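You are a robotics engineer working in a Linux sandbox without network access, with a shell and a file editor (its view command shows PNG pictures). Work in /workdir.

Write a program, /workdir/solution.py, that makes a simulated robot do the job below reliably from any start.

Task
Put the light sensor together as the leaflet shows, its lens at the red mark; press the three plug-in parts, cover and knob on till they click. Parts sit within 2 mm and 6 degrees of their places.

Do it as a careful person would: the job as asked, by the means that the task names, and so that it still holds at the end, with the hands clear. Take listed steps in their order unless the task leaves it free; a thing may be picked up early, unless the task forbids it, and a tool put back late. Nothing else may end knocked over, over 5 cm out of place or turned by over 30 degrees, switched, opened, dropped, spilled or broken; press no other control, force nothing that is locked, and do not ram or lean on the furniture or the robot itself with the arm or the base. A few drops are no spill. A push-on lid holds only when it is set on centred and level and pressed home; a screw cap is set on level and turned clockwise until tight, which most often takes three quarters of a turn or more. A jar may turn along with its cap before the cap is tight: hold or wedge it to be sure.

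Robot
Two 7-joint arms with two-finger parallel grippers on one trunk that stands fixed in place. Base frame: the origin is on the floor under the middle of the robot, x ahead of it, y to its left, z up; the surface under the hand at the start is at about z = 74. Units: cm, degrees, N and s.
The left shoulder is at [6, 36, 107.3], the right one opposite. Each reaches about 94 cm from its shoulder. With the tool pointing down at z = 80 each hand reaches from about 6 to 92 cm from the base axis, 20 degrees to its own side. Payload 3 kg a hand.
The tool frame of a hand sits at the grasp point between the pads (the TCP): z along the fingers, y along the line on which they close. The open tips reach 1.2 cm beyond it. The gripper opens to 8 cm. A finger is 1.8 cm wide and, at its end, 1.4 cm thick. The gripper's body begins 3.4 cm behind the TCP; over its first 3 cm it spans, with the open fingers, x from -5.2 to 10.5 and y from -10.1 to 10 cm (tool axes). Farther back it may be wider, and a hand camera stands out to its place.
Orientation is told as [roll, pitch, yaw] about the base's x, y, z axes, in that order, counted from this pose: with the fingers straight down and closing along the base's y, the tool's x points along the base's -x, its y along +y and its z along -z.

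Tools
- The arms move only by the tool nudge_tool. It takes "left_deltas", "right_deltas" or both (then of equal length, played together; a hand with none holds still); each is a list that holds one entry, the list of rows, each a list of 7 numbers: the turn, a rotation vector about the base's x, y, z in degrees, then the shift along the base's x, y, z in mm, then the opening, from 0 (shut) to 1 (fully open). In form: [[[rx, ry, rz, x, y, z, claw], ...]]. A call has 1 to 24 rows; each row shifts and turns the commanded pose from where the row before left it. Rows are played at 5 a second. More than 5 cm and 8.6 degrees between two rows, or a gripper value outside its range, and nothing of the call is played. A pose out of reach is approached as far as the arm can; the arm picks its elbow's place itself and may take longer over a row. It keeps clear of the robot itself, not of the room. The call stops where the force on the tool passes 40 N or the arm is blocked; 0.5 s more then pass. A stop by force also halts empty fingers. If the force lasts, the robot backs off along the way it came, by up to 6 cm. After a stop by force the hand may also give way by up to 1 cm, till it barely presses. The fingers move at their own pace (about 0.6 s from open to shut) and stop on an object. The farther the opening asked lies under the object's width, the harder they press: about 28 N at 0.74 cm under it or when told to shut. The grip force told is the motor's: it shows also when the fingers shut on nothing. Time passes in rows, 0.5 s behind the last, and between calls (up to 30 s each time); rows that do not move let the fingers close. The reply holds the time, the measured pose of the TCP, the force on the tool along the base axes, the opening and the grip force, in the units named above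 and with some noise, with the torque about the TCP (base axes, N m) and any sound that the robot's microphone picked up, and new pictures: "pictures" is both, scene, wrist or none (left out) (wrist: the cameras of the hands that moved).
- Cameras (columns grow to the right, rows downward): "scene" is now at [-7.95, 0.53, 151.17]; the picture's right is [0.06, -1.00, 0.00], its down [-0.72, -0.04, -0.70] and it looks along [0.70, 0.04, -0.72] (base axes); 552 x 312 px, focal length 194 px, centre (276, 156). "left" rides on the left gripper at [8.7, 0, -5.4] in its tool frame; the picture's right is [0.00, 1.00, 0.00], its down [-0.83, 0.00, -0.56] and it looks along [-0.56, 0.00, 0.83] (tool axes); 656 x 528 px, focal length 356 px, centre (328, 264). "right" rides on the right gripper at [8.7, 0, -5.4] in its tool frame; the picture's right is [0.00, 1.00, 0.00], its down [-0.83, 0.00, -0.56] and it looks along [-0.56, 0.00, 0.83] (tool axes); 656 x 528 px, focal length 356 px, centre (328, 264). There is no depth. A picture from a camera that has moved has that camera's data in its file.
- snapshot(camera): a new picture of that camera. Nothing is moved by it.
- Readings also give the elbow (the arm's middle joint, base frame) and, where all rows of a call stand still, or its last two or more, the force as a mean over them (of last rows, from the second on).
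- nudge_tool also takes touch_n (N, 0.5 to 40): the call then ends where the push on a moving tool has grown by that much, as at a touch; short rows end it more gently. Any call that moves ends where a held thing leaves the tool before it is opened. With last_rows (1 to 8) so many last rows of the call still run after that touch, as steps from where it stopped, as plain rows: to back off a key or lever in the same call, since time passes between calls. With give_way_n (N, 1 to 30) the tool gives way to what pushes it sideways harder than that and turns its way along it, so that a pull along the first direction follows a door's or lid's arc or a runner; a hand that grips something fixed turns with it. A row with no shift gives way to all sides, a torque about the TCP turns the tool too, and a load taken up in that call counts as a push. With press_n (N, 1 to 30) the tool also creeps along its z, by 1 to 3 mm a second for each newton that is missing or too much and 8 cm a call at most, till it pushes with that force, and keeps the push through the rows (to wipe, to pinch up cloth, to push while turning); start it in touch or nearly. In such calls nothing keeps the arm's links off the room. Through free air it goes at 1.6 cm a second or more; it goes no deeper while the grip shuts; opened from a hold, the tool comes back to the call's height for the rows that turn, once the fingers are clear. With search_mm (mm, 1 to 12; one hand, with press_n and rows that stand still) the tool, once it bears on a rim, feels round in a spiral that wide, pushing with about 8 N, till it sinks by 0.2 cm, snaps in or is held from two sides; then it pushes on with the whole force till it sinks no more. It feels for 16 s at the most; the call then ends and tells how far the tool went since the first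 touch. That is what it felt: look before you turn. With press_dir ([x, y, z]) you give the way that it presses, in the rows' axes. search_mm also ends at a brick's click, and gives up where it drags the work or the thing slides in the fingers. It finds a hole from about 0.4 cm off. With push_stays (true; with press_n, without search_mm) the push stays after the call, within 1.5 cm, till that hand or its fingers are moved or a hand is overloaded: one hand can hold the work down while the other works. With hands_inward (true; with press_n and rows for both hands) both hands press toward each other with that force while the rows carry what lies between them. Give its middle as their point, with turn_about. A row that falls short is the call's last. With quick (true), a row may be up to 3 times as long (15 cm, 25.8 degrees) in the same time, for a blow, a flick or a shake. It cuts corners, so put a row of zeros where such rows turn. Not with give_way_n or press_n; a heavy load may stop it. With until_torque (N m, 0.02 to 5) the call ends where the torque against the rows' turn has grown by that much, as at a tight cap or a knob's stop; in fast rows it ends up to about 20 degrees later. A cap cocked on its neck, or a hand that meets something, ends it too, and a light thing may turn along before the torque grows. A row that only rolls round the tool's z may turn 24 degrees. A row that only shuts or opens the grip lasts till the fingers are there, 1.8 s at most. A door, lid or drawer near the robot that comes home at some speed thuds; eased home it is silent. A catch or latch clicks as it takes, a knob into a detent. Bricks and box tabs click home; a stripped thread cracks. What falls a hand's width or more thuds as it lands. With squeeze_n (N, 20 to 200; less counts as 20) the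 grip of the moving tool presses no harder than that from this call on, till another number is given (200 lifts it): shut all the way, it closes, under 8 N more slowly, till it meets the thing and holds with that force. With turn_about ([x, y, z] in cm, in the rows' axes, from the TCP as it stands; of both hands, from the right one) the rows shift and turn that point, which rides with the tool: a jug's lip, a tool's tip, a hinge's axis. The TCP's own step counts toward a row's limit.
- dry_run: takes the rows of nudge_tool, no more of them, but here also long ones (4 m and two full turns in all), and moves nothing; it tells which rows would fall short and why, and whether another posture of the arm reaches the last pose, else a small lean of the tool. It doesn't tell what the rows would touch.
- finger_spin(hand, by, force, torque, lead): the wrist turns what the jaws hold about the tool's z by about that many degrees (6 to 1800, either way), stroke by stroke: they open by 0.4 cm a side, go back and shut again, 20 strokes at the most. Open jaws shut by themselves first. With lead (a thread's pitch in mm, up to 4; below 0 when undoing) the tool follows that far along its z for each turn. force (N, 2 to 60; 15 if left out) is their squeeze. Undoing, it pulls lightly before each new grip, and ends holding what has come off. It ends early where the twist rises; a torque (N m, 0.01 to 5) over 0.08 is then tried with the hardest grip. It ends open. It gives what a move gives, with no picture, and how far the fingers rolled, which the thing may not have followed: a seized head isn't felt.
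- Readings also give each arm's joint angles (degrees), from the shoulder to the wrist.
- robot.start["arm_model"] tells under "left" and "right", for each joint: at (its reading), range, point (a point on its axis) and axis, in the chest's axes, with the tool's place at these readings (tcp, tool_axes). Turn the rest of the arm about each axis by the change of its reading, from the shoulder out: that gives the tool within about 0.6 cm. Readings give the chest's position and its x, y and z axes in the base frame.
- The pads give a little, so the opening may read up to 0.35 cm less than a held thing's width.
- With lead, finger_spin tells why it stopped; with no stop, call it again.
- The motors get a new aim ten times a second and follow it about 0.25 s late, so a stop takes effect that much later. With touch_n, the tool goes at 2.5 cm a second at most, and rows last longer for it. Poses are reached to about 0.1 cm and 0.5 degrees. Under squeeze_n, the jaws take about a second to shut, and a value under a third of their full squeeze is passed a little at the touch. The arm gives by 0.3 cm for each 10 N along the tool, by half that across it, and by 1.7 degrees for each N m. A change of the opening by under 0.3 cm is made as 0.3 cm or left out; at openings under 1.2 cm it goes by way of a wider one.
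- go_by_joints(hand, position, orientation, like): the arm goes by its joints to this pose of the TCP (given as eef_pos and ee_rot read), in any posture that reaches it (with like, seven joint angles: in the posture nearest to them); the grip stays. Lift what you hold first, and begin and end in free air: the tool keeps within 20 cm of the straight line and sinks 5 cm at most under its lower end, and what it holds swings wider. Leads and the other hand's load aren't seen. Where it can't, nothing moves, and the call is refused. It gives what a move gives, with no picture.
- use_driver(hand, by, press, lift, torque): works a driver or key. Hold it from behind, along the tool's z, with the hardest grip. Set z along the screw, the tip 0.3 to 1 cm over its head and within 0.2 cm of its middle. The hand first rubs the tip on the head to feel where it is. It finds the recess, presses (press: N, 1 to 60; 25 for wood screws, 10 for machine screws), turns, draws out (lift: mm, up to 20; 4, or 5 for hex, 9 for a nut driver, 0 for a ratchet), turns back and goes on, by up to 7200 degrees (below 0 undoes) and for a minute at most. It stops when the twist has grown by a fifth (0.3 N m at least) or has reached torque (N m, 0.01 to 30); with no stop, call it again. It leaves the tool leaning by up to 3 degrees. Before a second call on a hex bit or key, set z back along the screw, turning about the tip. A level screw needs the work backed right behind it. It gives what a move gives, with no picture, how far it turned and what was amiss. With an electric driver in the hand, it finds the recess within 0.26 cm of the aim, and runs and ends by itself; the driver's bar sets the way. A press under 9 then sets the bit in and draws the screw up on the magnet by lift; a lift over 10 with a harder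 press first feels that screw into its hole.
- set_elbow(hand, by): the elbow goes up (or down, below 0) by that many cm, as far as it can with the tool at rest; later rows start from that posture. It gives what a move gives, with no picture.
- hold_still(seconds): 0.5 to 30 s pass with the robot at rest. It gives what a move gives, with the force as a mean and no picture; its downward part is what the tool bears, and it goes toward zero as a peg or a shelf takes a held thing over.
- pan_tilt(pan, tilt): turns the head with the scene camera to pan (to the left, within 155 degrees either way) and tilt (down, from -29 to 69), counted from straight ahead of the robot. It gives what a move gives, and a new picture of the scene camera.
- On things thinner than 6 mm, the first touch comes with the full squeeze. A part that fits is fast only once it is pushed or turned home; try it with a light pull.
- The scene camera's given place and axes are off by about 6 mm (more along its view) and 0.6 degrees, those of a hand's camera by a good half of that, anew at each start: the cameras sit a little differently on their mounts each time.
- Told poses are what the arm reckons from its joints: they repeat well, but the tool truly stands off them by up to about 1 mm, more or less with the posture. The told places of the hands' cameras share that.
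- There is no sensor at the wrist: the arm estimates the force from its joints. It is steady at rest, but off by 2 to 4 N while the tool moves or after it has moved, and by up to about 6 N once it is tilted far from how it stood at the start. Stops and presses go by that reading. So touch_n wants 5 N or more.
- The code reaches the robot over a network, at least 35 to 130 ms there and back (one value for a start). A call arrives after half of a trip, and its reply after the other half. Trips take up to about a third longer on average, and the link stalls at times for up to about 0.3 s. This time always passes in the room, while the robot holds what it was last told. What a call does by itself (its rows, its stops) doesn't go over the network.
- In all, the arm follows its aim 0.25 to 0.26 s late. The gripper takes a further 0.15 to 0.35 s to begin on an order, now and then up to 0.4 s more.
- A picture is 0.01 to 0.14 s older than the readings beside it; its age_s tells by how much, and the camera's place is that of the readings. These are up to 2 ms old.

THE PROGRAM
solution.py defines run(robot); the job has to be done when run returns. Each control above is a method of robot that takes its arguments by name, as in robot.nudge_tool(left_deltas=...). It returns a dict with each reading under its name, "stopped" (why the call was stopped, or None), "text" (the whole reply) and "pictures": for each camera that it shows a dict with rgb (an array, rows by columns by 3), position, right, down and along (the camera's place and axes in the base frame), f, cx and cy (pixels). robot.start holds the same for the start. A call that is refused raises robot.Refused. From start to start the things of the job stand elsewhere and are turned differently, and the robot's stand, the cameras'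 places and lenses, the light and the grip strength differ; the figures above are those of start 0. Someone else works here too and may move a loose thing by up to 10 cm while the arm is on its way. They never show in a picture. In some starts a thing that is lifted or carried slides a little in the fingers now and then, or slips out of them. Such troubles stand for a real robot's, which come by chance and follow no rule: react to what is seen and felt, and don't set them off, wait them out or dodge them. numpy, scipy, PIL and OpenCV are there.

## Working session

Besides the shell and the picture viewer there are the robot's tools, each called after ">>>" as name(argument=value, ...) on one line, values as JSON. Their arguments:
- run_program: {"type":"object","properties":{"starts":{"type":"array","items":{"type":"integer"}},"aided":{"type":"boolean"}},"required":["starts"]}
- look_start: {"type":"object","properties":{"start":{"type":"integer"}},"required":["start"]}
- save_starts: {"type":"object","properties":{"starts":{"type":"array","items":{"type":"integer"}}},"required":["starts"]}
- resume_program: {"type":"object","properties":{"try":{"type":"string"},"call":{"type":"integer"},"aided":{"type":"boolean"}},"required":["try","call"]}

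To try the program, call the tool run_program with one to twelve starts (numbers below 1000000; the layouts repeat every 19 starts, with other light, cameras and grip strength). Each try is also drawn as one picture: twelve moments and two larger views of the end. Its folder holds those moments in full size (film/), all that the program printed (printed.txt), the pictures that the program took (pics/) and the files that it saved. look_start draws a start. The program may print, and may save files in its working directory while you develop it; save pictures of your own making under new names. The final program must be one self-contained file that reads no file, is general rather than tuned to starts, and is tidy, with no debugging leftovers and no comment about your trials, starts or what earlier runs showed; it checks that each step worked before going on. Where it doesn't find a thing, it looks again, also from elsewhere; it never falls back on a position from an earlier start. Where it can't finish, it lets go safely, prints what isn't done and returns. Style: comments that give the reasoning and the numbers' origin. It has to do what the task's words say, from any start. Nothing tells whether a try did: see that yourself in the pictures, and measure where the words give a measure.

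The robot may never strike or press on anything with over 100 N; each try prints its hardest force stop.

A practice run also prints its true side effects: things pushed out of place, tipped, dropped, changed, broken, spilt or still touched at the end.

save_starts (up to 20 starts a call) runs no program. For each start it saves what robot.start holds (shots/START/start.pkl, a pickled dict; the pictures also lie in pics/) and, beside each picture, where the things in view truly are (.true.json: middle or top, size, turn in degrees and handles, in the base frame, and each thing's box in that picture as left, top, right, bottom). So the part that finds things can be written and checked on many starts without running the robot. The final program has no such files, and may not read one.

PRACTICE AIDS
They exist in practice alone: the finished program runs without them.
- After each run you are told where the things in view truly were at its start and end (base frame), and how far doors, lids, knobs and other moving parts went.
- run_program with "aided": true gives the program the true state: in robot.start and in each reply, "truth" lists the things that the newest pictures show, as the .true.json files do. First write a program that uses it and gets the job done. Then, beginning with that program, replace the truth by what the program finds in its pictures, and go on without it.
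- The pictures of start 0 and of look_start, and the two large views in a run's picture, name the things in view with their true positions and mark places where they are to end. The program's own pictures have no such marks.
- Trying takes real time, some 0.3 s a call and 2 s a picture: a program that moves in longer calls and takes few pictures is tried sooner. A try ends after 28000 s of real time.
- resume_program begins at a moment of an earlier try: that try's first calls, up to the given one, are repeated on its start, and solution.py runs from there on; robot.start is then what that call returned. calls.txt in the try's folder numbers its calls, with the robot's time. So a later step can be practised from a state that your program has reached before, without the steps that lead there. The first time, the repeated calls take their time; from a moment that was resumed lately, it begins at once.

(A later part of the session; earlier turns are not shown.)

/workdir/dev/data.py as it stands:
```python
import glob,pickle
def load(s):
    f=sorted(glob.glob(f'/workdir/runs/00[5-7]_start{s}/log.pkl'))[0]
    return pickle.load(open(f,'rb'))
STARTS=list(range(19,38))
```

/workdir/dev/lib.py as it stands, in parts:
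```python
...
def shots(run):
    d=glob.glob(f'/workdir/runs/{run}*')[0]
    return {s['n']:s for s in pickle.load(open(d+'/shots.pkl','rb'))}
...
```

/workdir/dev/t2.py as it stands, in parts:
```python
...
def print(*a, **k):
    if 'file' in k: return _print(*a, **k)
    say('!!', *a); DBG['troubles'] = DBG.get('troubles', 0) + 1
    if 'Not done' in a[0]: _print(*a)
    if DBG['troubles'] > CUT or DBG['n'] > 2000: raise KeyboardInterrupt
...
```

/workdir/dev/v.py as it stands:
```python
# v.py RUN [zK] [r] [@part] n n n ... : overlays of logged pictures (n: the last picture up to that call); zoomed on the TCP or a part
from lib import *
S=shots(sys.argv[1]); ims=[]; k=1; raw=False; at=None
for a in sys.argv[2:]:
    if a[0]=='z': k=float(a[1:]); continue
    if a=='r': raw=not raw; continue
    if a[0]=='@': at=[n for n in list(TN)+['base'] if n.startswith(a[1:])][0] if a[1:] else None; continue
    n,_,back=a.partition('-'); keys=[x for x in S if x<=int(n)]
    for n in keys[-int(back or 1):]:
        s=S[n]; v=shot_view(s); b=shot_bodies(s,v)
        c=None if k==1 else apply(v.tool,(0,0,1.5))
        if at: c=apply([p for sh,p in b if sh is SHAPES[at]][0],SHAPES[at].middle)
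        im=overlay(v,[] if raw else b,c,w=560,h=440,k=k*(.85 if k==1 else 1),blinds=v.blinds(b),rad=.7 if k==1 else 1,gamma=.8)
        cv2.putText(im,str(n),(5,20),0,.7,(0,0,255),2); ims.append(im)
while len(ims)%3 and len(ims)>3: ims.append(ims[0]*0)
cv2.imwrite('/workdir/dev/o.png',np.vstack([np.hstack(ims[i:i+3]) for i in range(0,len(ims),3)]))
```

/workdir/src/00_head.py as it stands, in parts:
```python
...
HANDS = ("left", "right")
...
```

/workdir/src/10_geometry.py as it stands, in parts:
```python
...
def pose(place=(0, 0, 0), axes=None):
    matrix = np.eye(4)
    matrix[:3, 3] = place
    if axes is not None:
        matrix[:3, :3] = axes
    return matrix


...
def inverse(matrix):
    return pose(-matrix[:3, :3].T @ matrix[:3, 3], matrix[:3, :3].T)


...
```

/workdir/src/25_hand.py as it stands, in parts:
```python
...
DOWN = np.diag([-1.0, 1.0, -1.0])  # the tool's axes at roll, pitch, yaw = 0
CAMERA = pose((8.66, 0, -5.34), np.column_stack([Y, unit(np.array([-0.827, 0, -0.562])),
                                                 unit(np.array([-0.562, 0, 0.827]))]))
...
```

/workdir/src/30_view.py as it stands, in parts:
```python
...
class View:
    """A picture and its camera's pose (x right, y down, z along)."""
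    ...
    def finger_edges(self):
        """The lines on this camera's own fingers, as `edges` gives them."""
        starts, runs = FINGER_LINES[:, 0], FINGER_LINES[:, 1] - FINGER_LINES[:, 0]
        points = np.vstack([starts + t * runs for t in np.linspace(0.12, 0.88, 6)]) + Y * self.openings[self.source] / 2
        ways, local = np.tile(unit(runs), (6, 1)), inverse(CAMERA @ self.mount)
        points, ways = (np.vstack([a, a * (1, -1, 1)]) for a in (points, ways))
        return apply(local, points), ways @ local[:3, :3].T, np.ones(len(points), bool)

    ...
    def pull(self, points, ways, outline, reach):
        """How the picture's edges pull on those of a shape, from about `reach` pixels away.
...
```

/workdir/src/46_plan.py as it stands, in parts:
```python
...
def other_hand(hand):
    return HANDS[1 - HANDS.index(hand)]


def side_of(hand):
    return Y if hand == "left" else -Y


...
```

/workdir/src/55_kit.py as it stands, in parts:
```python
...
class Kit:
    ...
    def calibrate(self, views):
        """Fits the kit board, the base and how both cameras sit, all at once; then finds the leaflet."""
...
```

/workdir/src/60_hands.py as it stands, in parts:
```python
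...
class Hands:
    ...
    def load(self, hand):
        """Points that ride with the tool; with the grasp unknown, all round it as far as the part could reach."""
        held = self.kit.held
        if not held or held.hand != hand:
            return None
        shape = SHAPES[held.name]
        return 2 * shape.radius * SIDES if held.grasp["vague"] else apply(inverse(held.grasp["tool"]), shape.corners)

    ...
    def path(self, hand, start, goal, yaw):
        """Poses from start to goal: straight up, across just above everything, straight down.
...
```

```bash
cd /workdir; awk '$1>=215 && $1<=560' runs/021_start78/log.txt | grep -v "probe\|grip" | cut -c1-170; grep -n "knob" runs/021_start71/log.txt | tail -14 | cut -c1-170; grep -B8 -A3 "fell short" runs/021_start82/log.txt | cut -c1-200
```

```text
217 refit relay True [63.92  1.62 77.01] t0 (err [0.02 0.12 0.01] t0) edges 0.82/0.64 [0.04 0.04 0.38]
217 INSTALL fuse
229 refit fuse True [ 65.42 -10.4   75.1 ] t90 (err [ 0.02  0.1  -0.  ] t90) 0.79/0.63/1.00 0.39/0.44/0.32 
229 route fuse 4.67 right z1.9 c1.96 g0.35 s0.12 > x1.9 c0.54 g0.35 s0.00 t15 H
229 PICK fuse right
234   onto right fuse fit 9.7/0.77/0.66 z1.9 c1.96 g0.35 s0.12 
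243   hold fuse [ 0.01 -0.01  0.01  0.61 -0.16 -0.54] c1.92 1.77 err [-0.04  0.1   0.04]
243 route fuse 4.34 right z1.9 c1.92 g0.35 s0.12 > x1.9 c0.76 g0.35 s0.00 t15 H
243 HAND_OVER
246   hold fuse [ 0.   -0.01 -0.01  0.52 -0.36 -0.65] cinf 1.77 err [-0.03  0.04  0.08]
259 !! fuse: the left hand doesn't see the fuse
260   hold fuse [ 0.   -0.01 -0.    0.54 -0.14 -0.59] cinf 1.77 err [-0.03  0.1   0.07]
260 route fuse 7.10 right z1.9 cinf g0.35 s0.12 > x1.9 c0.76 g0.35 s0.00 t15 H
260 HAND_OVER
263   hold fuse [ 0.01 -0.01 -0.    0.35 -0.31 -0.35] cinf 1.77 err [-0.06  0.03  0.09]
276 !! fuse: the left hand doesn't see the fuse
277   hold fuse [ 0.   -0.01 -0.    0.39 -0.04 -0.3 ] cinf 1.77 err [-0.06  0.03  0.09]
277 PUT_DOWN
292 refit fuse True [48.35 -1.13 74.29] t90 (err [-0.05  0.07 -0.01] t90) 0.68/0.64/1.00 0.32/0.51/0.42 
292 route fuse 3.70 left x1.9 c1.34 g0.50 s0.03 > x1.9 c0.73 g0.35 s0.00 t15 H
292 PICK fuse left
300   onto left fuse fit 7.9/0.63/0.49 x1.9 c1.34 g0.50 s0.03 
309   hold fuse [-0.01  0.01  0.16 -0.11  1.28 -0.1 ] c1.03 1.77 err [0.15 0.16 0.26]
309 route fuse 3.34 left x1.9 c1.03 g0.50 s0.03 > x1.9 c0.90 g0.35 s0.00 t15 H
309 HAND_OVER
313   hold fuse [ 0.42 -0.01 -0.31  0.19 -0.07 -0.77] c1.33 1.77 err [-0.07  0.09 -0.12]
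313 !! fuse: the fuse has slid in the left hand
314   hold fuse [ 0.04 -0.02 -0.   -0.03 -0.9  -0.62] c1.28 1.77 err [-0.09  0.1  -0.13]
314 route fuse None
314 PUT_DOWN
333 refit fuse True [47.61 -0.4  74.51] t90 (err [-0.09 -0.    0.21] t90) 0.46/0.48/1.00 0.35/0.31/0.53 
333 route fuse 3.43 right x1.9 c1.14 g0.50 s0.15 > x1.9 c0.73 g0.35 s0.00 t15 H
333 PICK fuse right
341   onto right fuse fit 5.5/0.44/0.40 x1.9 c1.14 g0.50 s0.15 
352   hold fuse [ 0.05 -0.01 -0.11 -0.59 -1.27  0.36] c1.83 1.77 err [0.01 0.04 0.11]
352 route fuse 3.87 right x1.9 c1.83 g0.50 s0.15 > x1.9 c0.73 g0.35 s0.00 t15 H
352 HAND_OVER
356   hold fuse [ 0.03 -0.    0.01 -0.49 -1.34  0.32] c1.92 1.77 err [-0.09 -0.04 -0.01]
369 !! fuse: the left hand doesn't see the fuse
370   hold fuse [ 0.01 -0.   -0.   -0.46 -0.11  0.29] c1.98 1.77 err [-0.09 -0.04 -0.02]
370 route fuse 4.07 right x1.9 c1.98 g0.35 s0.15 > x1.9 c0.73 g0.35 s0.00 t15 H
370 HAND_OVER
373   hold fuse [ 0.   -0.   -0.   -0.46  0.04  0.3 ] cinf 1.77 err [-0.04 -0.05  0.04]
382   onto left fuse fit 2.2/0.34/0.70 x1.9 c0.73 g0.35 s0.00 
397   hold fuse [-0.02 -0.    0.06 -0.1   0.55  0.12] c0.64 1.77 err [-0.02  0.04  0.39]
397 route fuse 0.87 left x1.9 c0.64 g0.35 s0.00 > x1.9 c0.64 g0.35 s0.00 t16
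397 INSERT
402   hold fuse [ 0.04  0.    0.   -0.08 -1.63 -0.  ] c0.64 1.77 err [-0.07  0.14  0.08]
410   hold fuse [-0.   -0.    0.    0.02 -0.    0.01] c0.64 1.77 err [0.05 0.11 0.22]
419   CALL nudge_tool  ['heard: snap']
420   push left way 0.34 True moved [ 0.02 -0.01 -0.05] maxF 18.6 [2.4, 0.0, 1.5]
431 refit fuse True [63.91 -2.4  76.83] t1 (err [0.01 0.1  0.03] t0) edges 0.53/0.59 [0.03 0.06 1.84]
431 INSTALL plug
443 refit plug True [ 69.06 -14.55  75.38] t90 (err [-0.04  0.05  0.08] t90) 0.78/0.57/1.00 0.35/0.39/0.34 
443 route plug 2.12 right x2.0 c0.50 g0.50 s0.18 > x2.0 c0.40 g0.35 s0.00 t15 H
443 PICK plug right
447   onto right plug fit 14.6/0.79/0.53 x2.0 c0.50 g0.50 s0.18 
458   hold plug [ 0.02 -0.    0.01  0.2  -0.7  -0.18] c0.58 1.95 err [-0.04  0.06  0.01]
458 route plug 2.14 right x2.0 c0.58 g0.50 s0.18 > x2.0 c0.30 g0.35 s0.00 t15 H
458 HAND_OVER
461   hold plug [ 0.04  0.   -0.01  0.16 -1.16 -0.08] c0.62 1.95 err [-0.09  0.07  0.07]
474 !! plug: the left hand doesn't see the plug
475   hold plug [ 0.02 -0.   -0.01  0.06  0.01 -0.11] c0.65 1.95 err [-0.08  0.09  0.08]
475 route plug 2.25 right x2.0 c0.65 g0.35 s0.18 > x2.0 c0.30 g0.35 s0.00 t15 H
475 HAND_OVER
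478   hold plug [ 0.01 -0.   -0.01  0.12  0.13 -0.11] c0.68 1.95 err [-0.01  0.12  0.08]
491 !! plug: the left hand doesn't see the plug
492   hold plug [ 0.01 -0.   -0.01  0.13  0.17 -0.15] c0.71 1.95 err [-0.    0.12  0.08]
492 PUT_DOWN
507 refit plug True [47.98 -1.71 74.59] t90 (err [-0.12  0.09  0.09] t90) 0.77/0.55/1.00 0.39/0.38/0.40 
507 route plug 2.04 right x2.0 c0.28 g0.50 s0.28 > x2.0 c0.47 g0.35 s0.00 t0 H
507 PICK plug right
512   onto right plug fit 13.7/0.77/0.56 x2.0 c0.28 g0.50 s0.28 
523   hold plug [-0.01 -0.    0.05 -0.12 -0.19 -0.  ] c0.23 1.95 err [-0.14  0.1   0.01]
523 route plug 2.15 right x2.0 c0.23 g0.50 s0.28 > x2.0 c0.47 g0.35 s0.00 t0 H
523 HAND_OVER
526   hold plug [-0.   -0.    0.01 -0.05 -0.81 -0.02] c0.23 1.95 err [-0.08  0.11  0.06]
535   onto left plug fit 9.2/0.75/0.58 x2.0 c0.47 g0.35 s0.00 
553   hold plug [ 0.01 -0.05  0.03 -0.53 -0.5  -0.06] c0.42 1.92 err [0.15 0.26 0.03]
553 route plug 0.58 left x2.0 c0.42 g0.35 s0.00 > x2.0 c0.42 g0.35 s0.00 t1
553 INSERT
556   hold plug [-0.01 -0.03  0.01 -0.53 -0.03  0.2 ] c0.42 1.92 err [0.02 0.04 0.07]
37:126 gone knob fit -0.4/-0.14/0.78
38:126 find knob None 0.18/0.32/1.00 0.15/0.29/0.82
171:628 INSTALL knob
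172:628 HUNT knob
175:660 find knob [69.65  6.83 75.39] t0 (err [-0.05 -0.07 -0.01] t0) 0.54/0.84/1.00 -0.22/0.81/-0.38
176:673 refit knob True [69.64  6.84 75.41] t0 (err [-0.06 -0.06  0.01] t0) 0.75/0.82/1.00 0.09/0.80/0.11 
177:673 route knob 0.46 left x1.6 c0.30 g0.50 s0.15 > x1.6 c0.30 g0.35 s0.00 t0
178:673 PICK knob left
179:677   onto left knob fit 8.5/0.75/0.78 x1.6 c0.30 g0.50 s0.15 
182:688   hold knob [-0.01  0.01  0.04  0.17 -0.31 -0.  ] c0.29 1.48 err [-0.08 -0.08 -0.01]
183:688 route knob 0.46 left x1.6 c0.29 g0.50 s0.15 > x1.6 c0.29 g0.35 s0.00 t0
185:691   hold knob [-0.01  0.    0.    0.05 -0.1  -0.  ] c0.29 1.48 err [-0.06 -0.12  0.03]
186:698   hold knob [-0.    0.01  0.    0.06  0.01 -0.  ] c0.29 1.48 err [-0.02 -0.15 -0.07]
190:723 refit knob True [63.95 -1.03 79.66] t0 (err [-0.05 -0.03 -0.04] t0) edges 0.52/0.69 [ 0.04 -0.03  0.47]
465 INSTALL socket panel
477 refit socket panel True [73.11  1.29 75.67] t41 (err [-0.09 -0.01 -0.03] t41) 0.72/0.74/1.00 0.74/0.36/0.66 
477 route socket panel None
477 LAY_OUT socket panel
477 PICK socket panel left
484   onto left socket panel fit 33.8/0.76/0.73 x4.6 c0.10 g0.50 s0.00 vague
492   probe left 2.02 F6 left -0.01 drift [0.02 0.04 0.  ]  [-0.4, 0.2, 0.5]
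493   grip left 0.00 -> 1.63 30.6N
494 !! socket panel: the left hand fell short of its aim
495 PUT_DOWN
498   probe left 6.62 F6 left 4.30 drift [ 0.09 -0.03  0.  ] stop [0.7, 0.7, 1.4]
512 refit socket panel True [58.68 10.85 75.78] t113 (err [-0.12  0.05 -0.02] t113) 0.89/0.86/1.00 0.88/0.69/0.79 
```

```bash
cd /workdir/dev; python v.py 021_start78 z3 @fuse 253-3 r 253-3
```

```text
Traceback (most recent call last):
  File "/workdir/dev/v.py", line 2, in <module>
    from lib import *
  File "/workdir/dev/lib.py", line 4, in <module>
    from sheet import sheet
  File "/workdir/dev/sheet.py", line 32, in <module>
    cv2.imwrite('/workdir/dev/o.png', np.vstack([np.hstack(ims[i:i + 4]) for i in range(0, len(ims), 4)]))
                                      ~~~~~~~~~^^^^^^^^^^^^^^^^^^^^^^^^^^^^^^^^^^^^^^^^^^^^^^^^^^^^^^^^^^
ValueError: need at least one array to concatenate
```

View /workdir/dev/o.png

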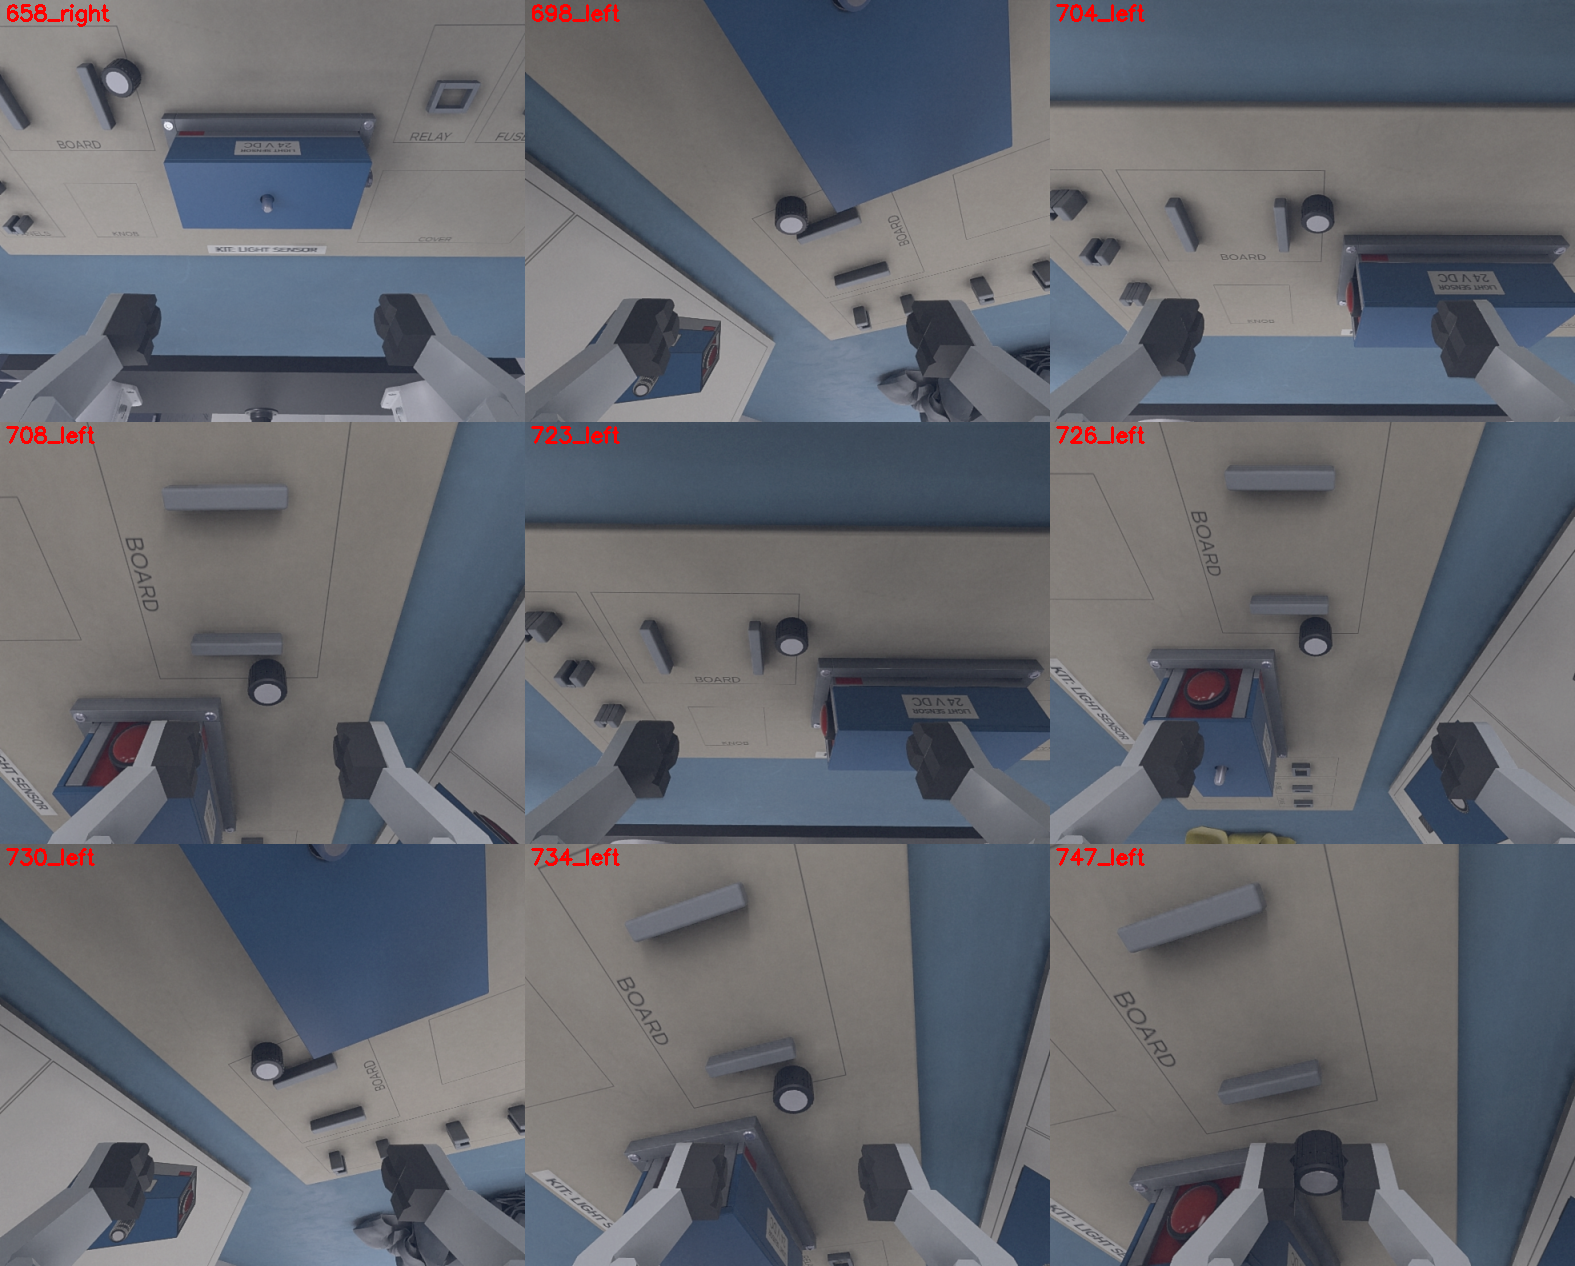

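```bash
cd /workdir/dev; mv sheet.py ends.py; grep -n "sheet" *.py | grep -v "^ends" | head; ls __pycache__ | head -20; cat lib.py
```

```text
a2.py:5:log=load(37); sheet([cv2.resize(p['rgb'][::-1,::-1,::-1] if p['cam']!='scene' else p['rgb'][...,::-1],None,fx=.7,fy=.7) for p in [log[i] for i in (0,1,3,4,5,10)]],3,'v/b.png')
a3.py:13:sheet(ims,4,'v/b.png')
a5.py:9:sheet(ims,4,'v/b.png')
ba.py:2:from sheet import *
dbg.py:15:sheet(ims,6,'v/a.png')
fit0.py:3:from sheet import sheet
lib.py:4:from sheet import sheet
m1.py:28:sheet([overlay(VS[8],Shape(base(pb),.1),T,1200,600,2.7),overlay(VS[15],Shape(pcb(pp),.1),Tp,1200,500,3.2)],1,'v/a.png')
m2.py:36:sheet(ims,4,'v/a.png')
m3.py:15:sheet(ims,2,'v/a.png')
import sys,glob,time,pickle,os; sys.path.insert(0,'/workdir/dev')
for f in sorted(glob.glob('/workdir/src/*.py')): exec(compile(open(f).read(),f,'exec'))
from data import *
from sheet import sheet
np.set_printoptions(precision=3,suppress=True,linewidth=200)
def mkview(p):
    v=View({**p['reading'],'pictures':{p['cam']:p}},p['cam']); v.tag=p['tag']; v.raw=p['rgb']; v.reading=p['reading']
    return v
def truth(log):
    t={}
    for p in log:
        for x in p['reading'].get('truth',[]): t[x['name']]=x
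    return t
def overlay(v,bodies,centre=None,w=656,h=528,k=1,blinds=None,gamma=.7,rad=1.):
    u=v.centre if centre is None else v.project(np.array([centre]))[0]; M=np.array([[-k,0,k*u[0]+w/2],[0,-k,k*u[1]+h/2]])
    im=cv2.warpAffine(v.raw,M,(w,h),flags=cv2.INTER_CUBIC)[...,::-1]; im=(255*(im/255.)**gamma).astype('u1')
    if blinds is None: blinds=np.full(v.size[::-1],1e4)
    for sh,T in bodies:
        P,_,o=v.edges(sh,T,blinds)
        for p,s in zip(v.pixels(P)@M[:,:2].T+M[:,2],o): cv2.circle(im,tuple((p*8).astype(int)),int(8*rad),(255,0,255) if s else (0,255,255),-1,cv2.LINE_AA,3)
    return im
def scene(s):
    log=load(s); vs=[mkview(p) for p in log[3:]]; c=pickle.load(open('/workdir/dev/cal.pkl','rb'))[s]
    for v,(m,k) in zip(vs,c['cams']): v.mount,v.slack=m,k
    return log,vs,c['T'],c['B']
TN={'cover':'sensor cover','board':'circuit board','lens panel':'lens panel','relay':'relay','plug':'terminal plug','fuse':'blade fuse','socket panel':'socket panel','knob':'trimmer knob'}
def vs_truth(name,P,t):
    m=apply(P,SHAPES[name].middle); tilt=np.degrees(np.arccos(np.clip(P[2,2],-1,1)))
    return m-t['centre'],tilt-t.get('tilt',0)
PAL=np.array([dict(tray=(170,200,215),table=(255,200,120),grey=(150,150,150),metal=(190,170,190),white=(255,255,255),dark=(0,0,0),slate=(70,70,70),hole=(60,0,60),red=(0,0,255),orange=(0,130,255),yellow=(0,220,220),green=(0,220,0),board=(0,100,0),blue=(200,0,0))[k] for k in STUFFS[:-1]],'u1')
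def classmap(v):
    E=EVIDENCE.copy(); E[STUFFS.index('hole')]=-2; return PAL[E.argmax(0)][v.cells][...,::-1]
def shots(run):
    d=glob.glob(f'/workdir/runs/{run}*')[0]
    return {s['n']:s for s in pickle.load(open(d+'/shots.pkl','rb'))}
def shot_view(s):
    rgb=cv2.imdecode(s['jpg'],1)[...,::-1].copy(); v=View({**s['reading'],'pictures':{s['hand']:{**s['pic'],'rgb':rgb}}},s['hand'],s['mount']); v.slack=s['slack']; v.raw=rgb
    v.white=s['white']; v.cells=colour_cells(v.image,v.white); return v
def shot_kit(s):
    k=Kit(s['tray']); k.base,k.leaflet,k.places,k.seated=s['base'],s['leaflet'],dict(s['places']),list(s['seated']); return k
def shot_bodies(s,v):
    b=shot_kit(s).bodies()
    if s['held']:
        n,h,g=s['held']; b.append((SHAPES[n],(v.tool if h==v.source else v.tools[h])@inverse(g['tool'])))
    return bls: cannot access '__pycache__': No such file or directory
```

```bash
cd /workdir/dev; cat > sheet.py <<'E'
import cv2, numpy as np
def sheet(ims, columns, path):
    h, w = (max(im.shape[k] for im in ims) for k in (0, 1))
    ims = [np.pad(im, ((0, h - im.shape[0]), (0, w - im.shape[1]), (0, 0))) for im in ims]
    ims += [ims[0] * 0] * (-len(ims) % columns)
    cv2.imwrite(path, np.vstack([np.hstack(ims[i:i + columns]) for i in range(0, len(ims), columns)]))
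E
python v.py 021_start78 z3 @fuse 256-3 @plug 471-3
```

```text
(no output)
```

View /workdir/dev/o.png

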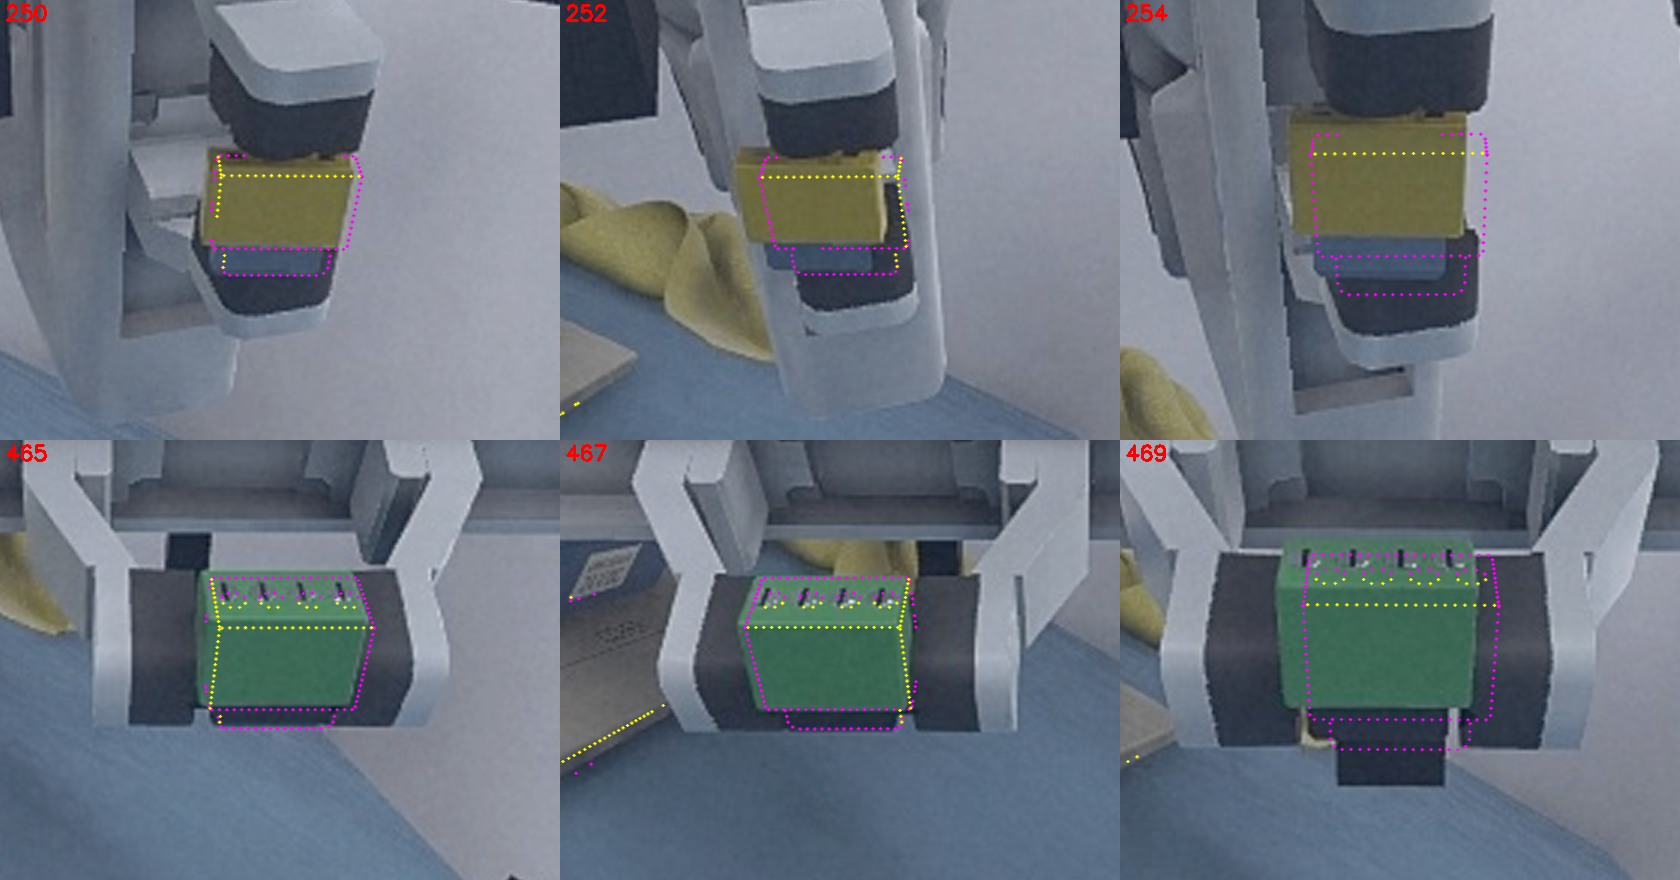

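```bash
cd /workdir/dev; grep "cal " ../runs/021_start*/log.txt | cut -c9-150; cat > q1.py <<'E'
from lib import *
def tw(T): return np.r_[T[:3, 3], Rotation.from_matrix(T[:3, :3]).as_rotvec(degrees=True)]
S=shots('021_start78')
for n,s in S.items():
    sl=s['slack']
    if n<120 or 240<n<260 or 460<n<475: print(n,s['hand'],tw(s['mount']),sl[:3],np.degrees(sl[3:]), s['pic']['f'])
E
python q1.py
```

```text
021_start68/log.txt: 30 cal [68.99 -0.9  74.78  0.07 -0.08  0.06] [ 0.01 -0.01  0.    0.04 -0.08  0.  ] [83.55 -7.41 74.13  0.26  0.01  4.73]
021_start71/log.txt: 30 cal [63.93 -1.05 74.75 -0.06  0.    0.12] [ 0.01 -0.01  0.    0.05 -0.07  0.01] [79.57  1.01 74.03 -0.05  0.   -2.21]
021_start71/log.txt:660 cal [63.94 -1.07 74.75 -0.05  0.04  0.12] [ 0.02  0.04  0.09  0.03 -0.21  0.04] [79.57  1.   74.03 -0.09  0.   -2.21]
021_start76/log.txt: 30 cal [68.98 -1.   74.79 -0.01 -0.02 -0.14] [ 0.01  0.    0.    0.07 -0.1  -0.02] [84.95 -2.04 74.06  0.27  0.01  3.73]
021_start77/log.txt: 30 cal [69.04 -0.97 74.82  0.08 -0.16 -0.15] [ 0.   -0.   -0.    0.06 -0.03  0.  ] [88.07  2.6  74.09  0.04  0.   -1.89]
021_start78/log.txt: 30 cal [63.96 -0.86 74.86  0.1   0.09  0.02] [-0.    0.    0.    0.01 -0.06  0.07] [80.58  0.09 74.09  0.25 -0.01 -3.77]
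021_start78/log.txt:886 cal [64.   -0.88 74.8   0.    0.05  0.07] [ 0.05 -0.01  0.1   0.01 -0.21 -0.06] [80.6   0.13 74.02  0.06  0.   -3.7 ]
021_start79/log.txt: 30 cal [64.    9.01 74.74  0.03 -0.1   0.06] [ 0.01  0.    0.    0.03 -0.04 -0.02] [81.91 10.54 73.99  0.12  0.    0.32]
021_start80/log.txt: 30 cal [63.98 -0.93 74.8   0.04  0.01 -0.12] [ 0.01 -0.01  0.    0.06 -0.08  0.02] [81.63 -7.97 74.04  0.08  0.01  4.76]
021_start81/log.txt: 30 cal [68.97 -5.92 74.77  0.03 -0.01  0.12] [ 0.01 -0.    0.    0.05 -0.07  0.  ] [85.44 -4.81 74.19 -0.68  0.    0.14]
021_start82/log.txt: 30 cal [63.96 -0.97 74.78  0.02  0.01  0.07] [ 0.   -0.    0.    0.04 -0.06 -0.01] [80.01  1.56 74.06  0.11  0.    0.95]
021_start83/log.txt: 30 cal [63.93  9.08 74.78  0.05  0.   -0.01] [ 0.01 -0.    0.01  0.07 -0.1   0.02] [79.83  3.6  74.27 -0.75  0.    0.79]
021_start83/log.txt:309 cal [63.95  9.09 74.78  0.06 -0.   -0.02] [-0.04 -0.03  0.    0.03 -0.1   0.04] [79.86  3.6  74.31 -0.76  0.    0.89]
021_start84/log.txt: 30 cal [64.01 -0.99 74.8  -0.02 -0.1   0.19] [ 0.01 -0.01  0.    0.03 -0.05 -0.01] [81.05 -1.99 74.11  0.05  0.    1.28]
36 left [-0.026 -0.052  0.543  0.38  -0.121  0.06 ] [-0.004  0.054  0.078] [-0.035 -0.016 -0.014] 355.7
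42 left [-0.026 -0.052  0.543  0.38  -0.121  0.06 ] [-0.067  0.009  0.159] [-0.038  0.067 -0.04 ] 355.7
45 left [-0.026 -0.052  0.543  0.38  -0.121  0.06 ] [-0.135 -0.008  0.197] [ 0.087  0.029 -0.12 ] 355.7
48 left [-0.026 -0.052  0.543  0.38  -0.121  0.06 ] [-0.016 -0.021  0.24 ] [-0.034  0.019 -0.013] 355.7
60 left [-0.026 -0.052  0.543  0.38  -0.121  0.06 ] [-0.007 -0.03   0.233] [-0.018  0.017 -0.001] 355.7
63 left [-0.026 -0.052  0.543  0.38  -0.121  0.06 ] [-0.02  -0.096  0.201] [-0.047  0.093  0.013] 355.7
71 left [-0.026 -0.052  0.543  0.38  -0.121  0.06 ] [-0.028 -0.117  0.212] [-0.072  0.091  0.056] 355.7
84 left [-0.026 -0.052  0.543  0.38  -0.121  0.06 ] [-0.026  0.028  0.253] [-0.124  0.239 -0.065] 355.7
88 left [-0.026 -0.052  0.543  0.38  -0.121  0.06 ] [-0.154 -0.007  0.191] [ 0.042  0.164 -0.126] 355.7
91 left [-0.026 -0.052  0.543  0.38  -0.121  0.06 ] [-0.142  0.021  0.192] [ 0.095 -0.139 -0.14 ] 355.7
94 left [-0.026 -0.052  0.543  0.38  -0.121  0.06 ] [-0.067 -0.015  0.195] [ 0.054 -0.051  0.064] 355.7
97 left [-0.026 -0.052  0.543  0.38  -0.121  0.06 ] [-0.065 -0.025  0.221] [ 0.009 -0.002 -0.107] 355.7
100 left [-0.026 -0.052  0.543  0.38  -0.121  0.06 ] [-0.02   0.018 -0.002] [ 0.042 -0.09   0.028] 355.7
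103 left [-0.026 -0.052  0.543  0.38  -0.121  0.06 ] [-0.04  -0.026  0.219] [0.016 0.021 0.046] 355.7
113 left [-0.026 -0.052  0.543  0.38  -0.121  0.06 ] [-0.039 -0.036  0.236] [0.021 0.035 0.061] 355.7
243 right [ 0.177 -0.128  0.181 -0.112 -0.052  0.416] [-0.01   0.071 -0.029] [0.075 0.094 0.059] 355.7
246 right [ 0.177 -0.128  0.181 -0.112 -0.052  0.416] [ 0.069 -0.013 -0.029] [-0.011  0.062 -0.023] 355.7
250 left [-0.026 -0.052  0.543  0.38  -0.121  0.06 ] [-0.035 -0.091  0.054] [ 0.088 -0.02  -0.06 ] 355.7
252 left [-0.026 -0.052  0.543  0.38  -0.121  0.06 ] [ 0.037 -0.067 -0.016] [ 0.032  0.056 -0.072] 355.7
254 left [-0.026 -0.052  0.543  0.38  -0.121  0.06 ] [ 0.008 -0.004 -0.006] [-0.006  0.012 -0.003] 355.7
461 right [ 0.177 -0.128  0.181 -0.112 -0.052  0.416] [0.024 0.052 0.026] [-0.009  0.038 -0.015] 355.7
465 left [-0.026 -0.052  0.543  0.38  -0.121  0.06 ] [-0.01  -0.048  0.072] [ 0.116  0.01  -0.058] 355.7
467 left [-0.026 -0.052  0.543  0.38  -0.121  0.06 ] [-0.09  -0.125  0.092] [ 0.105 -0.086 -0.063] 355.7
469 left [-0.026 -0.052  0.543  0.38  -0.121  0.06 ] [ 0.08  -0.039  0.076] [ 0.067  0.023 -0.07 ] 355.7
```

```bash
cd /workdir/dev; cat > q2.py <<'E'
from lib import *
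def tw(T): return np.r_[T[:3, 3], Rotation.from_matrix(T[:3, :3]).as_rotvec(degrees=True)]
np.set_printoptions(precision=2)
for d in sorted(glob.glob('/workdir/runs/01[6789]_*')+glob.glob('/workdir/runs/021_*')):
    if not os.path.exists(d+'/shots.pkl'): continue
    S=pickle.load(open(d+'/shots.pkl','rb')); out=d[14:]
    for h in HANDS:
        ss=[s for s in S if s['hand']==h]
        if not ss: continue
        m=ss[0]['mount']; sl=np.array([s['slack'] for s in ss if np.allclose(s['mount'],m)])
        out+=f"  {h[0]} {tw(m)[:3]} sl {np.median(sl,0)[:3]}"+(f" re {tw(ss[-1]['mount'])[2]:.2f}" if not np.allclose(ss[-1]['mount'],m) else '        ')
    print(out)
E
python q2.py
```

```text
016_start38  l [-0.37  0.15 -0.65] sl [-0.01 -0.03  0.05]          r [-0.26  0.02  0.12] sl [ 0.03 -0.01 -0.01]        
016_start39  l [0.14 0.09 0.3 ] sl [ 0.   -0.01  0.04]          r [-0.28 -0.24 -0.2 ] sl [0.04 0.   0.05]        
016_start40  l [ 0.05  0.07 -0.15] sl [-0.04 -0.01  0.07]          r [0.29 0.26 0.63] sl [0.03 0.03 0.01]        
016_start41  l [-0.07 -0.01 -0.17] sl [-0.02 -0.03  0.04]          r [ 0.11  0.21 -0.07] sl [ 0.01 -0.    0.01]        
016_start42  l [-0.17 -0.03 -0.38] sl [-0.01 -0.04  0.03]          r [ 0.26  0.09 -0.33] sl [0.01 0.02 0.  ]        
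016_start43  l [ 0.    0.02 -0.66] sl [-0.01 -0.01  0.01]          r [0.02 0.   0.06] sl [-0.01  0.01  0.03]        
016_start44  l [ 0.18 -0.15 -0.13] sl [-0.01 -0.04  0.01]          r [-0.24  0.04 -0.27] sl [-0.02 -0.   -0.  ]        
016_start45  l [ 0.14  0.1  -0.89] sl [ 0.02 -0.07 -0.07]          r [-0.24 -0.09 -0.27] sl [ 0.01 -0.04  0.06]        
016_start46  l [0.47 0.1  0.24] sl [-0.02 -0.    0.04]          r [ 0.08  0.05 -0.91] sl [0.04 0.01 0.02]        
016_start47  l [-0.2  -0.4   0.44] sl [-0.01 -0.03  0.06]          r [ 0.26 -0.32  0.66] sl [ 0.    0.   -0.02]        
018_start48  l [ 0.07  0.18 -0.16] sl [-0.01 -0.03  0.09] re -0.16  r [-0.13  0.07  0.25] sl [ 0.04  0.01 -0.02] re 0.26
018_start49  l [0.   0.   0.08] sl [-0.01  0.    0.02]          r [0.67 0.06 0.55] sl [-0.01  0.    0.02]        
018_start50  l [-0.09  0.41  0.32] sl [ 0.   -0.1   0.09]          r [ 0.26  0.07 -0.9 ] sl [-0.04 -0.08 -0.1 ]        
018_start51  l [-0.16 -0.18  0.04] sl [-0.   -0.    0.06]          r [-0.29 -0.32 -0.23] sl [-0.    0.05  0.02]        
018_start52  l [-0.07 -0.05  0.56] sl [-0.01 -0.02  0.04]          r [ 0.34 -0.09  0.4 ] sl [0.02 0.03 0.03]        
018_start53  l [ 0.01 -0.3   0.04] sl [-0.   -0.02  0.05]          r [-0.17 -0.21  0.28] sl [0.02 0.   0.02]        
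018_start54  l [-0.16  0.23 -0.42] sl [-0.01 -0.01  0.05]          r [ 0.08  0.01 -0.08] sl [0.02 0.02 0.02]        
018_start55  l [-0.1   0.41 -0.88] sl [-0.01  0.04 -0.09] re -0.87  r [-0.15 -0.12 -0.46] sl [-0.   -0.12  0.05]        
018_start56  l [-0.13 -0.11  0.07] sl [-0.04 -0.01  0.06] re 0.06  r [0.06 0.18 0.01] sl [0.   0.02 0.  ] re 0.01
018_start60  l [ 0.17 -0.03 -0.15] sl [-0.03  0.02  0.05]          r [-0.2  -0.24 -0.67] sl [ 0.05 -0.01  0.02]        
019_start57  l [-0.19 -0.23 -0.09] sl [-0.02 -0.01  0.05]          r [ 0.35 -0.14 -0.1 ] sl [0.04 0.01 0.02]        
019_start58  l [-0.15 -0.25 -0.09] sl [-0.02  0.01  0.04] re -0.09  r [0.26 0.1  0.66] sl [-0.01  0.   -0.02] re 0.64
019_start59  l [ 0.14 -0.24 -0.77] sl [ 0.   -0.    0.01] re -0.78  r [ 0.   -0.2   0.52] sl [0.03 0.   0.03] re 0.52
019_start61  l [-0.03  0.14 -0.02] sl [ 0.   -0.    0.03] re -0.02  r [ 0.24 -0.06 -0.64] sl [0.07 0.02 0.  ] re -0.64
019_start62  l [ 0.11  0.1  -0.42] sl [-0.01 -0.02  0.02] re -0.42  r [-0.08  0.05  0.16] sl [0.04 0.03 0.01] re 0.16
019_start63  l [-0.15  0.09 -0.35] sl [-0.   -0.02  0.  ]          r [ 0.07 -0.03  0.95] sl [-0.01 -0.02  0.01]        
019_start64  l [0.16 0.17 0.36] sl [ 0.   -0.01  0.04]          r [-0.18  0.03 -0.27] sl [0.08 0.03 0.01]        
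019_start65  l [-0.15  0.08  0.55] sl [-0.01 -0.02  0.04] re 0.53  r [-0.04 -0.62  0.23] sl [0.03 0.03 0.02] re 0.23
021_start68  l [ 0.04 -0.01  0.22] sl [-0.04 -0.03  0.05]          r [-0.06  0.13 -0.38] sl [0.05 0.03 0.03]        
021_start71  l [-0.24  0.11  0.5 ] sl [ 0.03 -0.04  0.07] re 0.50  r [-0.2   0.06 -0.1 ] sl [ 0.03  0.05 -0.02]        
021_start76  l [-0.19  0.06 -0.48] sl [-0.04 -0.04  0.02]          r [-0.36 -0.02  0.68] sl [-0.02  0.02 -0.01]        
021_start77  l [ 0.69 -0.37 -0.31] sl [-0.   -0.07  0.04]          r [ 0.02 -0.26  0.09] sl [-0.01  0.04 -0.  ]        
021_start78  l [-0.03 -0.05  0.54] sl [-0.03 -0.02  0.12]          r [ 0.18 -0.13  0.18] sl [0.02 0.05 0.  ] re 0.18
021_start79  l [ 0.03 -0.19 -0.89] sl [-0.01 -0.    0.02]          r [ 0.32 -0.19 -0.39] sl [ 0.   -0.03  0.03]        
021_start80  l [-0.08 -0.09  0.25] sl [ 0.01 -0.04  0.03]          r [ 0.06  0.3  -0.28] sl [ 0.    0.04 -0.03]        
021_start81  l [ 0.18 -0.07 -0.01] sl [-0.03 -0.01  0.04]          r [-0.03 -0.17  0.61] sl [ 0.02 -0.    0.02]        
021_start82  l [-0.15  0.28  0.11] sl [-0.01 -0.01  0.04]          r [-0.35 -0.15  0.23] sl [0.01 0.01 0.02]        
021_start83  l [ 0.26 -0.33  0.09] sl [-0.03 -0.04  0.02] re 0.09  r [-0.09  0.13  0.83] sl [-0.02 -0.   -0.03] re 0.83
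021_start84  l [-0.12  0.09 -0.38] sl [ 0.01 -0.    0.04]          r [-0.29 -0.08 -0.78] sl [ 0.05 -0.    0.02]        
```

```bash
cd /workdir/dev; cat > q3.py <<'E'
from lib import *
import json
def tw(T): return np.r_[T[:3, 3], Rotation.from_matrix(T[:3, :3]).as_rotvec(degrees=True)]
np.set_printoptions(precision=2)
def survey(run):
    vs=[]
    for j in sorted(glob.glob(f'/workdir/runs/{run}/pics/*.json'), key=lambda j:int(j.split('/')[-1].split('_')[0])):
        n=j.split('/')[-1]
        if 'true' in n or n.startswith('000'): continue
        if int(n.split('_')[0])>31: break
        m=json.load(open(j)); h=n.split('_')[1][:-5]; m['rgb']=cv2.imread(j[:-4]+'png')[...,::-1].copy()
        tool=pose(m['position'],Rotation.from_matrix(np.column_stack([m['right'],m['down'],m['along']])).as_matrix())@inverse(CAMERA)
        o=other_hand(h); r={'pictures':{h:m}, h+'_eef_pos':tool[:3,3], h+'_ee_rot':Rotation.from_matrix(tool[:3,:3]@DOWN).as_euler('xyz',degrees=True), o+'_eef_pos':np.array([62,0,96])+48*side_of(o), o+'_ee_rot':[0,0,0], 'left_grip_width':8., 'right_grip_width':8.}
        v=View(r,h); v.raw=m['rgb']; vs.append(v)
    return vs
def fingers(vs):
    out={}
    for h in HANDS:
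        s=sum(v.pull(*v.finger_edges(),0.9)[2] for v in vs if v.source==h); out[h]=round(s[0]/s[1],2)
    return out
if __name__=='__main__':
  _adj=adjust
  def adjust(shapes,places,firm,views,blinds,reaches,mounts=False,slack=False):
    r=_adj(shapes,places,firm,views,blinds,reaches,mounts,slack)
    if mounts: print('   ',*[tw([v for v in views if v.source==h][0].mount) for h in HANDS],r[0][0][:3,3],r[1],fingers(views))
    return r
  for run in sys.argv[1:]:
    vs=survey(run); print(run,len(vs)); k=Kit(np.eye(4)); k.calibrate(vs); print('  again'); k.calibrated=False; k.calibrate(vs)
E
python q3.py 021_start78 018_start50 018_start55 016_start45 021_start79 019_start63
```

```text
021_start78 6
  again
018_start50 6
  again
018_start55 6
  again
016_start45 6
  again
021_start79 6
  again
019_start63 6
  again
```

```bash
cd /workdir/dev; sed -i "s/if int(n.split('_')\[0\])>31: break/if len(vs)==8: break/; s/^  for run in sys.argv\[1:\]:/  import lib; lib.adjust=adjust\n  for run in sys.argv[1:]:/" q3.py; python q3.py 021_start78 018_start50 018_start55 016_start45 021_start79 019_start63
```

```text
021_start78 8
    [ 0.16 -0.04  0.45  0.29 -0.48  0.55] [ 0.19 -0.15  0.19 -0.26 -0.09  0.47] [63.94 -0.81 74.84] [0.71] {'left': np.float64(0.15), 'right': np.float64(0.61)}
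    [-0.01 -0.07  0.54  0.39 -0.14  0.07] [ 0.18 -0.12  0.19 -0.11 -0.06  0.42] [63.96 -0.86 74.85] [0.62 0.63] {'left': np.float64(0.24), 'right': np.float64(0.62)}
  again
    [-0.15 -0.11  0.81  0.34  0.07 -0.03] [ 0.19 -0.11  0.18  0.01 -0.1   0.48] [63.96 -0.91 74.75] [0.83] {'left': np.float64(0.62), 'right': np.float64(0.61)}
    [-0.16 -0.12  0.83  0.18  0.05 -0.12] [ 0.18 -0.12  0.19 -0.1  -0.06  0.41] [63.99 -0.88 74.81] [0.71 0.75] {'left': np.float64(0.69), 'right': np.float64(0.63)}
018_start50 8
    [-0.11  0.43  0.31  0.52 -0.    0.08] [ 0.24  0.07 -0.97  0.62  0.56 -0.54] [68.89  4.01 74.52] [0.77] {'left': np.float64(0.61), 'right': np.float64(0.47)}
    [-0.09  0.41  0.31  0.33 -0.02  0.19] [ 0.26  0.06 -0.9   0.41  0.52 -0.45] [68.93  4.   74.62] [0.73 0.75] {'left': np.float64(0.69), 'right': np.float64(0.74)}
  again
    [-0.09  0.41  0.31  0.33 -0.04  0.21] [ 0.27  0.05 -0.91  0.41  0.49 -0.39] [68.92  4.   74.6 ] [0.88] {'left': np.float64(0.69), 'right': np.float64(0.66)}
    [-0.09  0.4   0.31  0.28 -0.04  0.21] [ 0.27  0.06 -0.9   0.38  0.49 -0.42] [68.95  3.99 74.64] [0.75 0.78] {'left': np.float64(0.7), 'right': np.float64(0.74)}
018_start55 8
    [-0.1   0.37 -0.89  0.1  -0.15 -0.03] [-0.15 -0.08 -0.48  0.51  0.31 -0.19] [63.92  3.95 74.49] [0.82] {'left': np.float64(0.67), 'right': np.float64(0.7)}
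    [-0.1   0.41 -0.88  0.19 -0.17  0.  ] [-0.15 -0.12 -0.47  0.23  0.27 -0.16] [63.97  3.98 74.57] [0.75 0.75] {'left': np.float64(0.79), 'right': np.float64(0.73)}
  again
    [-0.1   0.41 -0.89  0.22 -0.17 -0.  ] [-0.14 -0.13 -0.47  0.23  0.27 -0.12] [63.94  3.96 74.55] [0.88] {'left': np.float64(0.78), 'right': np.float64(0.7)}
    [-0.1   0.41 -0.88  0.19 -0.15 -0.02] [-0.15 -0.13 -0.46  0.18  0.31 -0.16] [63.98  3.98 74.59] [0.77 0.81] {'left': np.float64(0.79), 'right': np.float64(0.73)}
016_start45 8
    [ 0.14  0.1  -0.94  0.4   0.03  0.58] [-0.25 -0.08 -0.28 -0.13  0.36  0.16] [63.95  8.96 74.63] [0.84] {'left': np.float64(0.55), 'right': np.float64(0.67)}
    [ 0.14  0.1  -0.9   0.23  0.03  0.67] [-0.24 -0.09 -0.28 -0.28  0.34  0.25] [64.01  9.   74.69] [0.72 0.77] {'left': np.float64(0.72), 'right': np.float64(0.7)}
  again
    [ 0.15  0.1  -0.9   0.26  0.02  0.69] [-0.23 -0.1  -0.28 -0.26  0.32  0.28] [63.97  8.98 74.66] [0.87] {'left': np.float64(0.7), 'right': np.float64(0.66)}
    [ 0.14  0.09 -0.9   0.21  0.04  0.67] [-0.24 -0.09 -0.27 -0.28  0.34  0.26] [64.01  9.   74.69] [0.72 0.78] {'left': np.float64(0.72), 'right': np.float64(0.7)}
021_start79 8
    [ 0.02 -0.21 -0.91  0.16 -0.24  0.24] [ 0.34 -0.2  -0.39 -0.4   0.32 -0.12] [63.97  9.   74.76] [0.83] {'left': np.float64(0.66), 'right': np.float64(0.65)}
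    [ 0.03 -0.19 -0.89  0.18 -0.25  0.28] [ 0.32 -0.19 -0.39 -0.38  0.36 -0.16] [64.    9.01 74.74] [0.7  0.72] {'left': np.float64(0.71), 'right': np.float64(0.65)}
  again
    [ 0.02 -0.19 -0.9   0.23 -0.23  0.26] [ 0.33 -0.2  -0.4  -0.36  0.36 -0.14] [63.96  9.   74.72] [0.88] {'left': np.float64(0.69), 'right': np.float64(0.64)}
    [ 0.03 -0.19 -0.9   0.19 -0.24  0.29] [ 0.32 -0.19 -0.39 -0.39  0.37 -0.17] [64.    9.02 74.74] [0.7  0.72] {'left': np.float64(0.71), 'right': np.float64(0.65)}
019_start63 8
    [-0.14  0.09 -0.36  0.08 -0.24  0.14] [ 0.07 -0.02  0.94  0.3   0.22  0.05] [63.95 -0.93 74.74] [0.83] {'left': np.float64(0.74), 'right': np.float64(0.63)}
    [-0.15  0.09 -0.35  0.02 -0.2   0.14] [ 0.07 -0.03  0.95  0.16  0.23  0.06] [64.   -0.91 74.81] [0.75 0.77] {'left': np.float64(0.76), 'right': np.float64(0.63)}
  again
    [-0.15  0.09 -0.36  0.07 -0.19  0.14] [ 0.08 -0.04  0.95  0.2   0.22  0.1 ] [63.97 -0.93 74.79] [0.87] {'left': np.float64(0.75), 'right': np.float64(0.62)}
    [-0.15  0.08 -0.35  0.01 -0.19  0.14] [ 0.07 -0.03  0.95  0.16  0.24  0.06] [63.99 -0.91 74.81] [0.75 0.77] {'left': np.float64(0.76), 'right': np.float64(0.63)}
```

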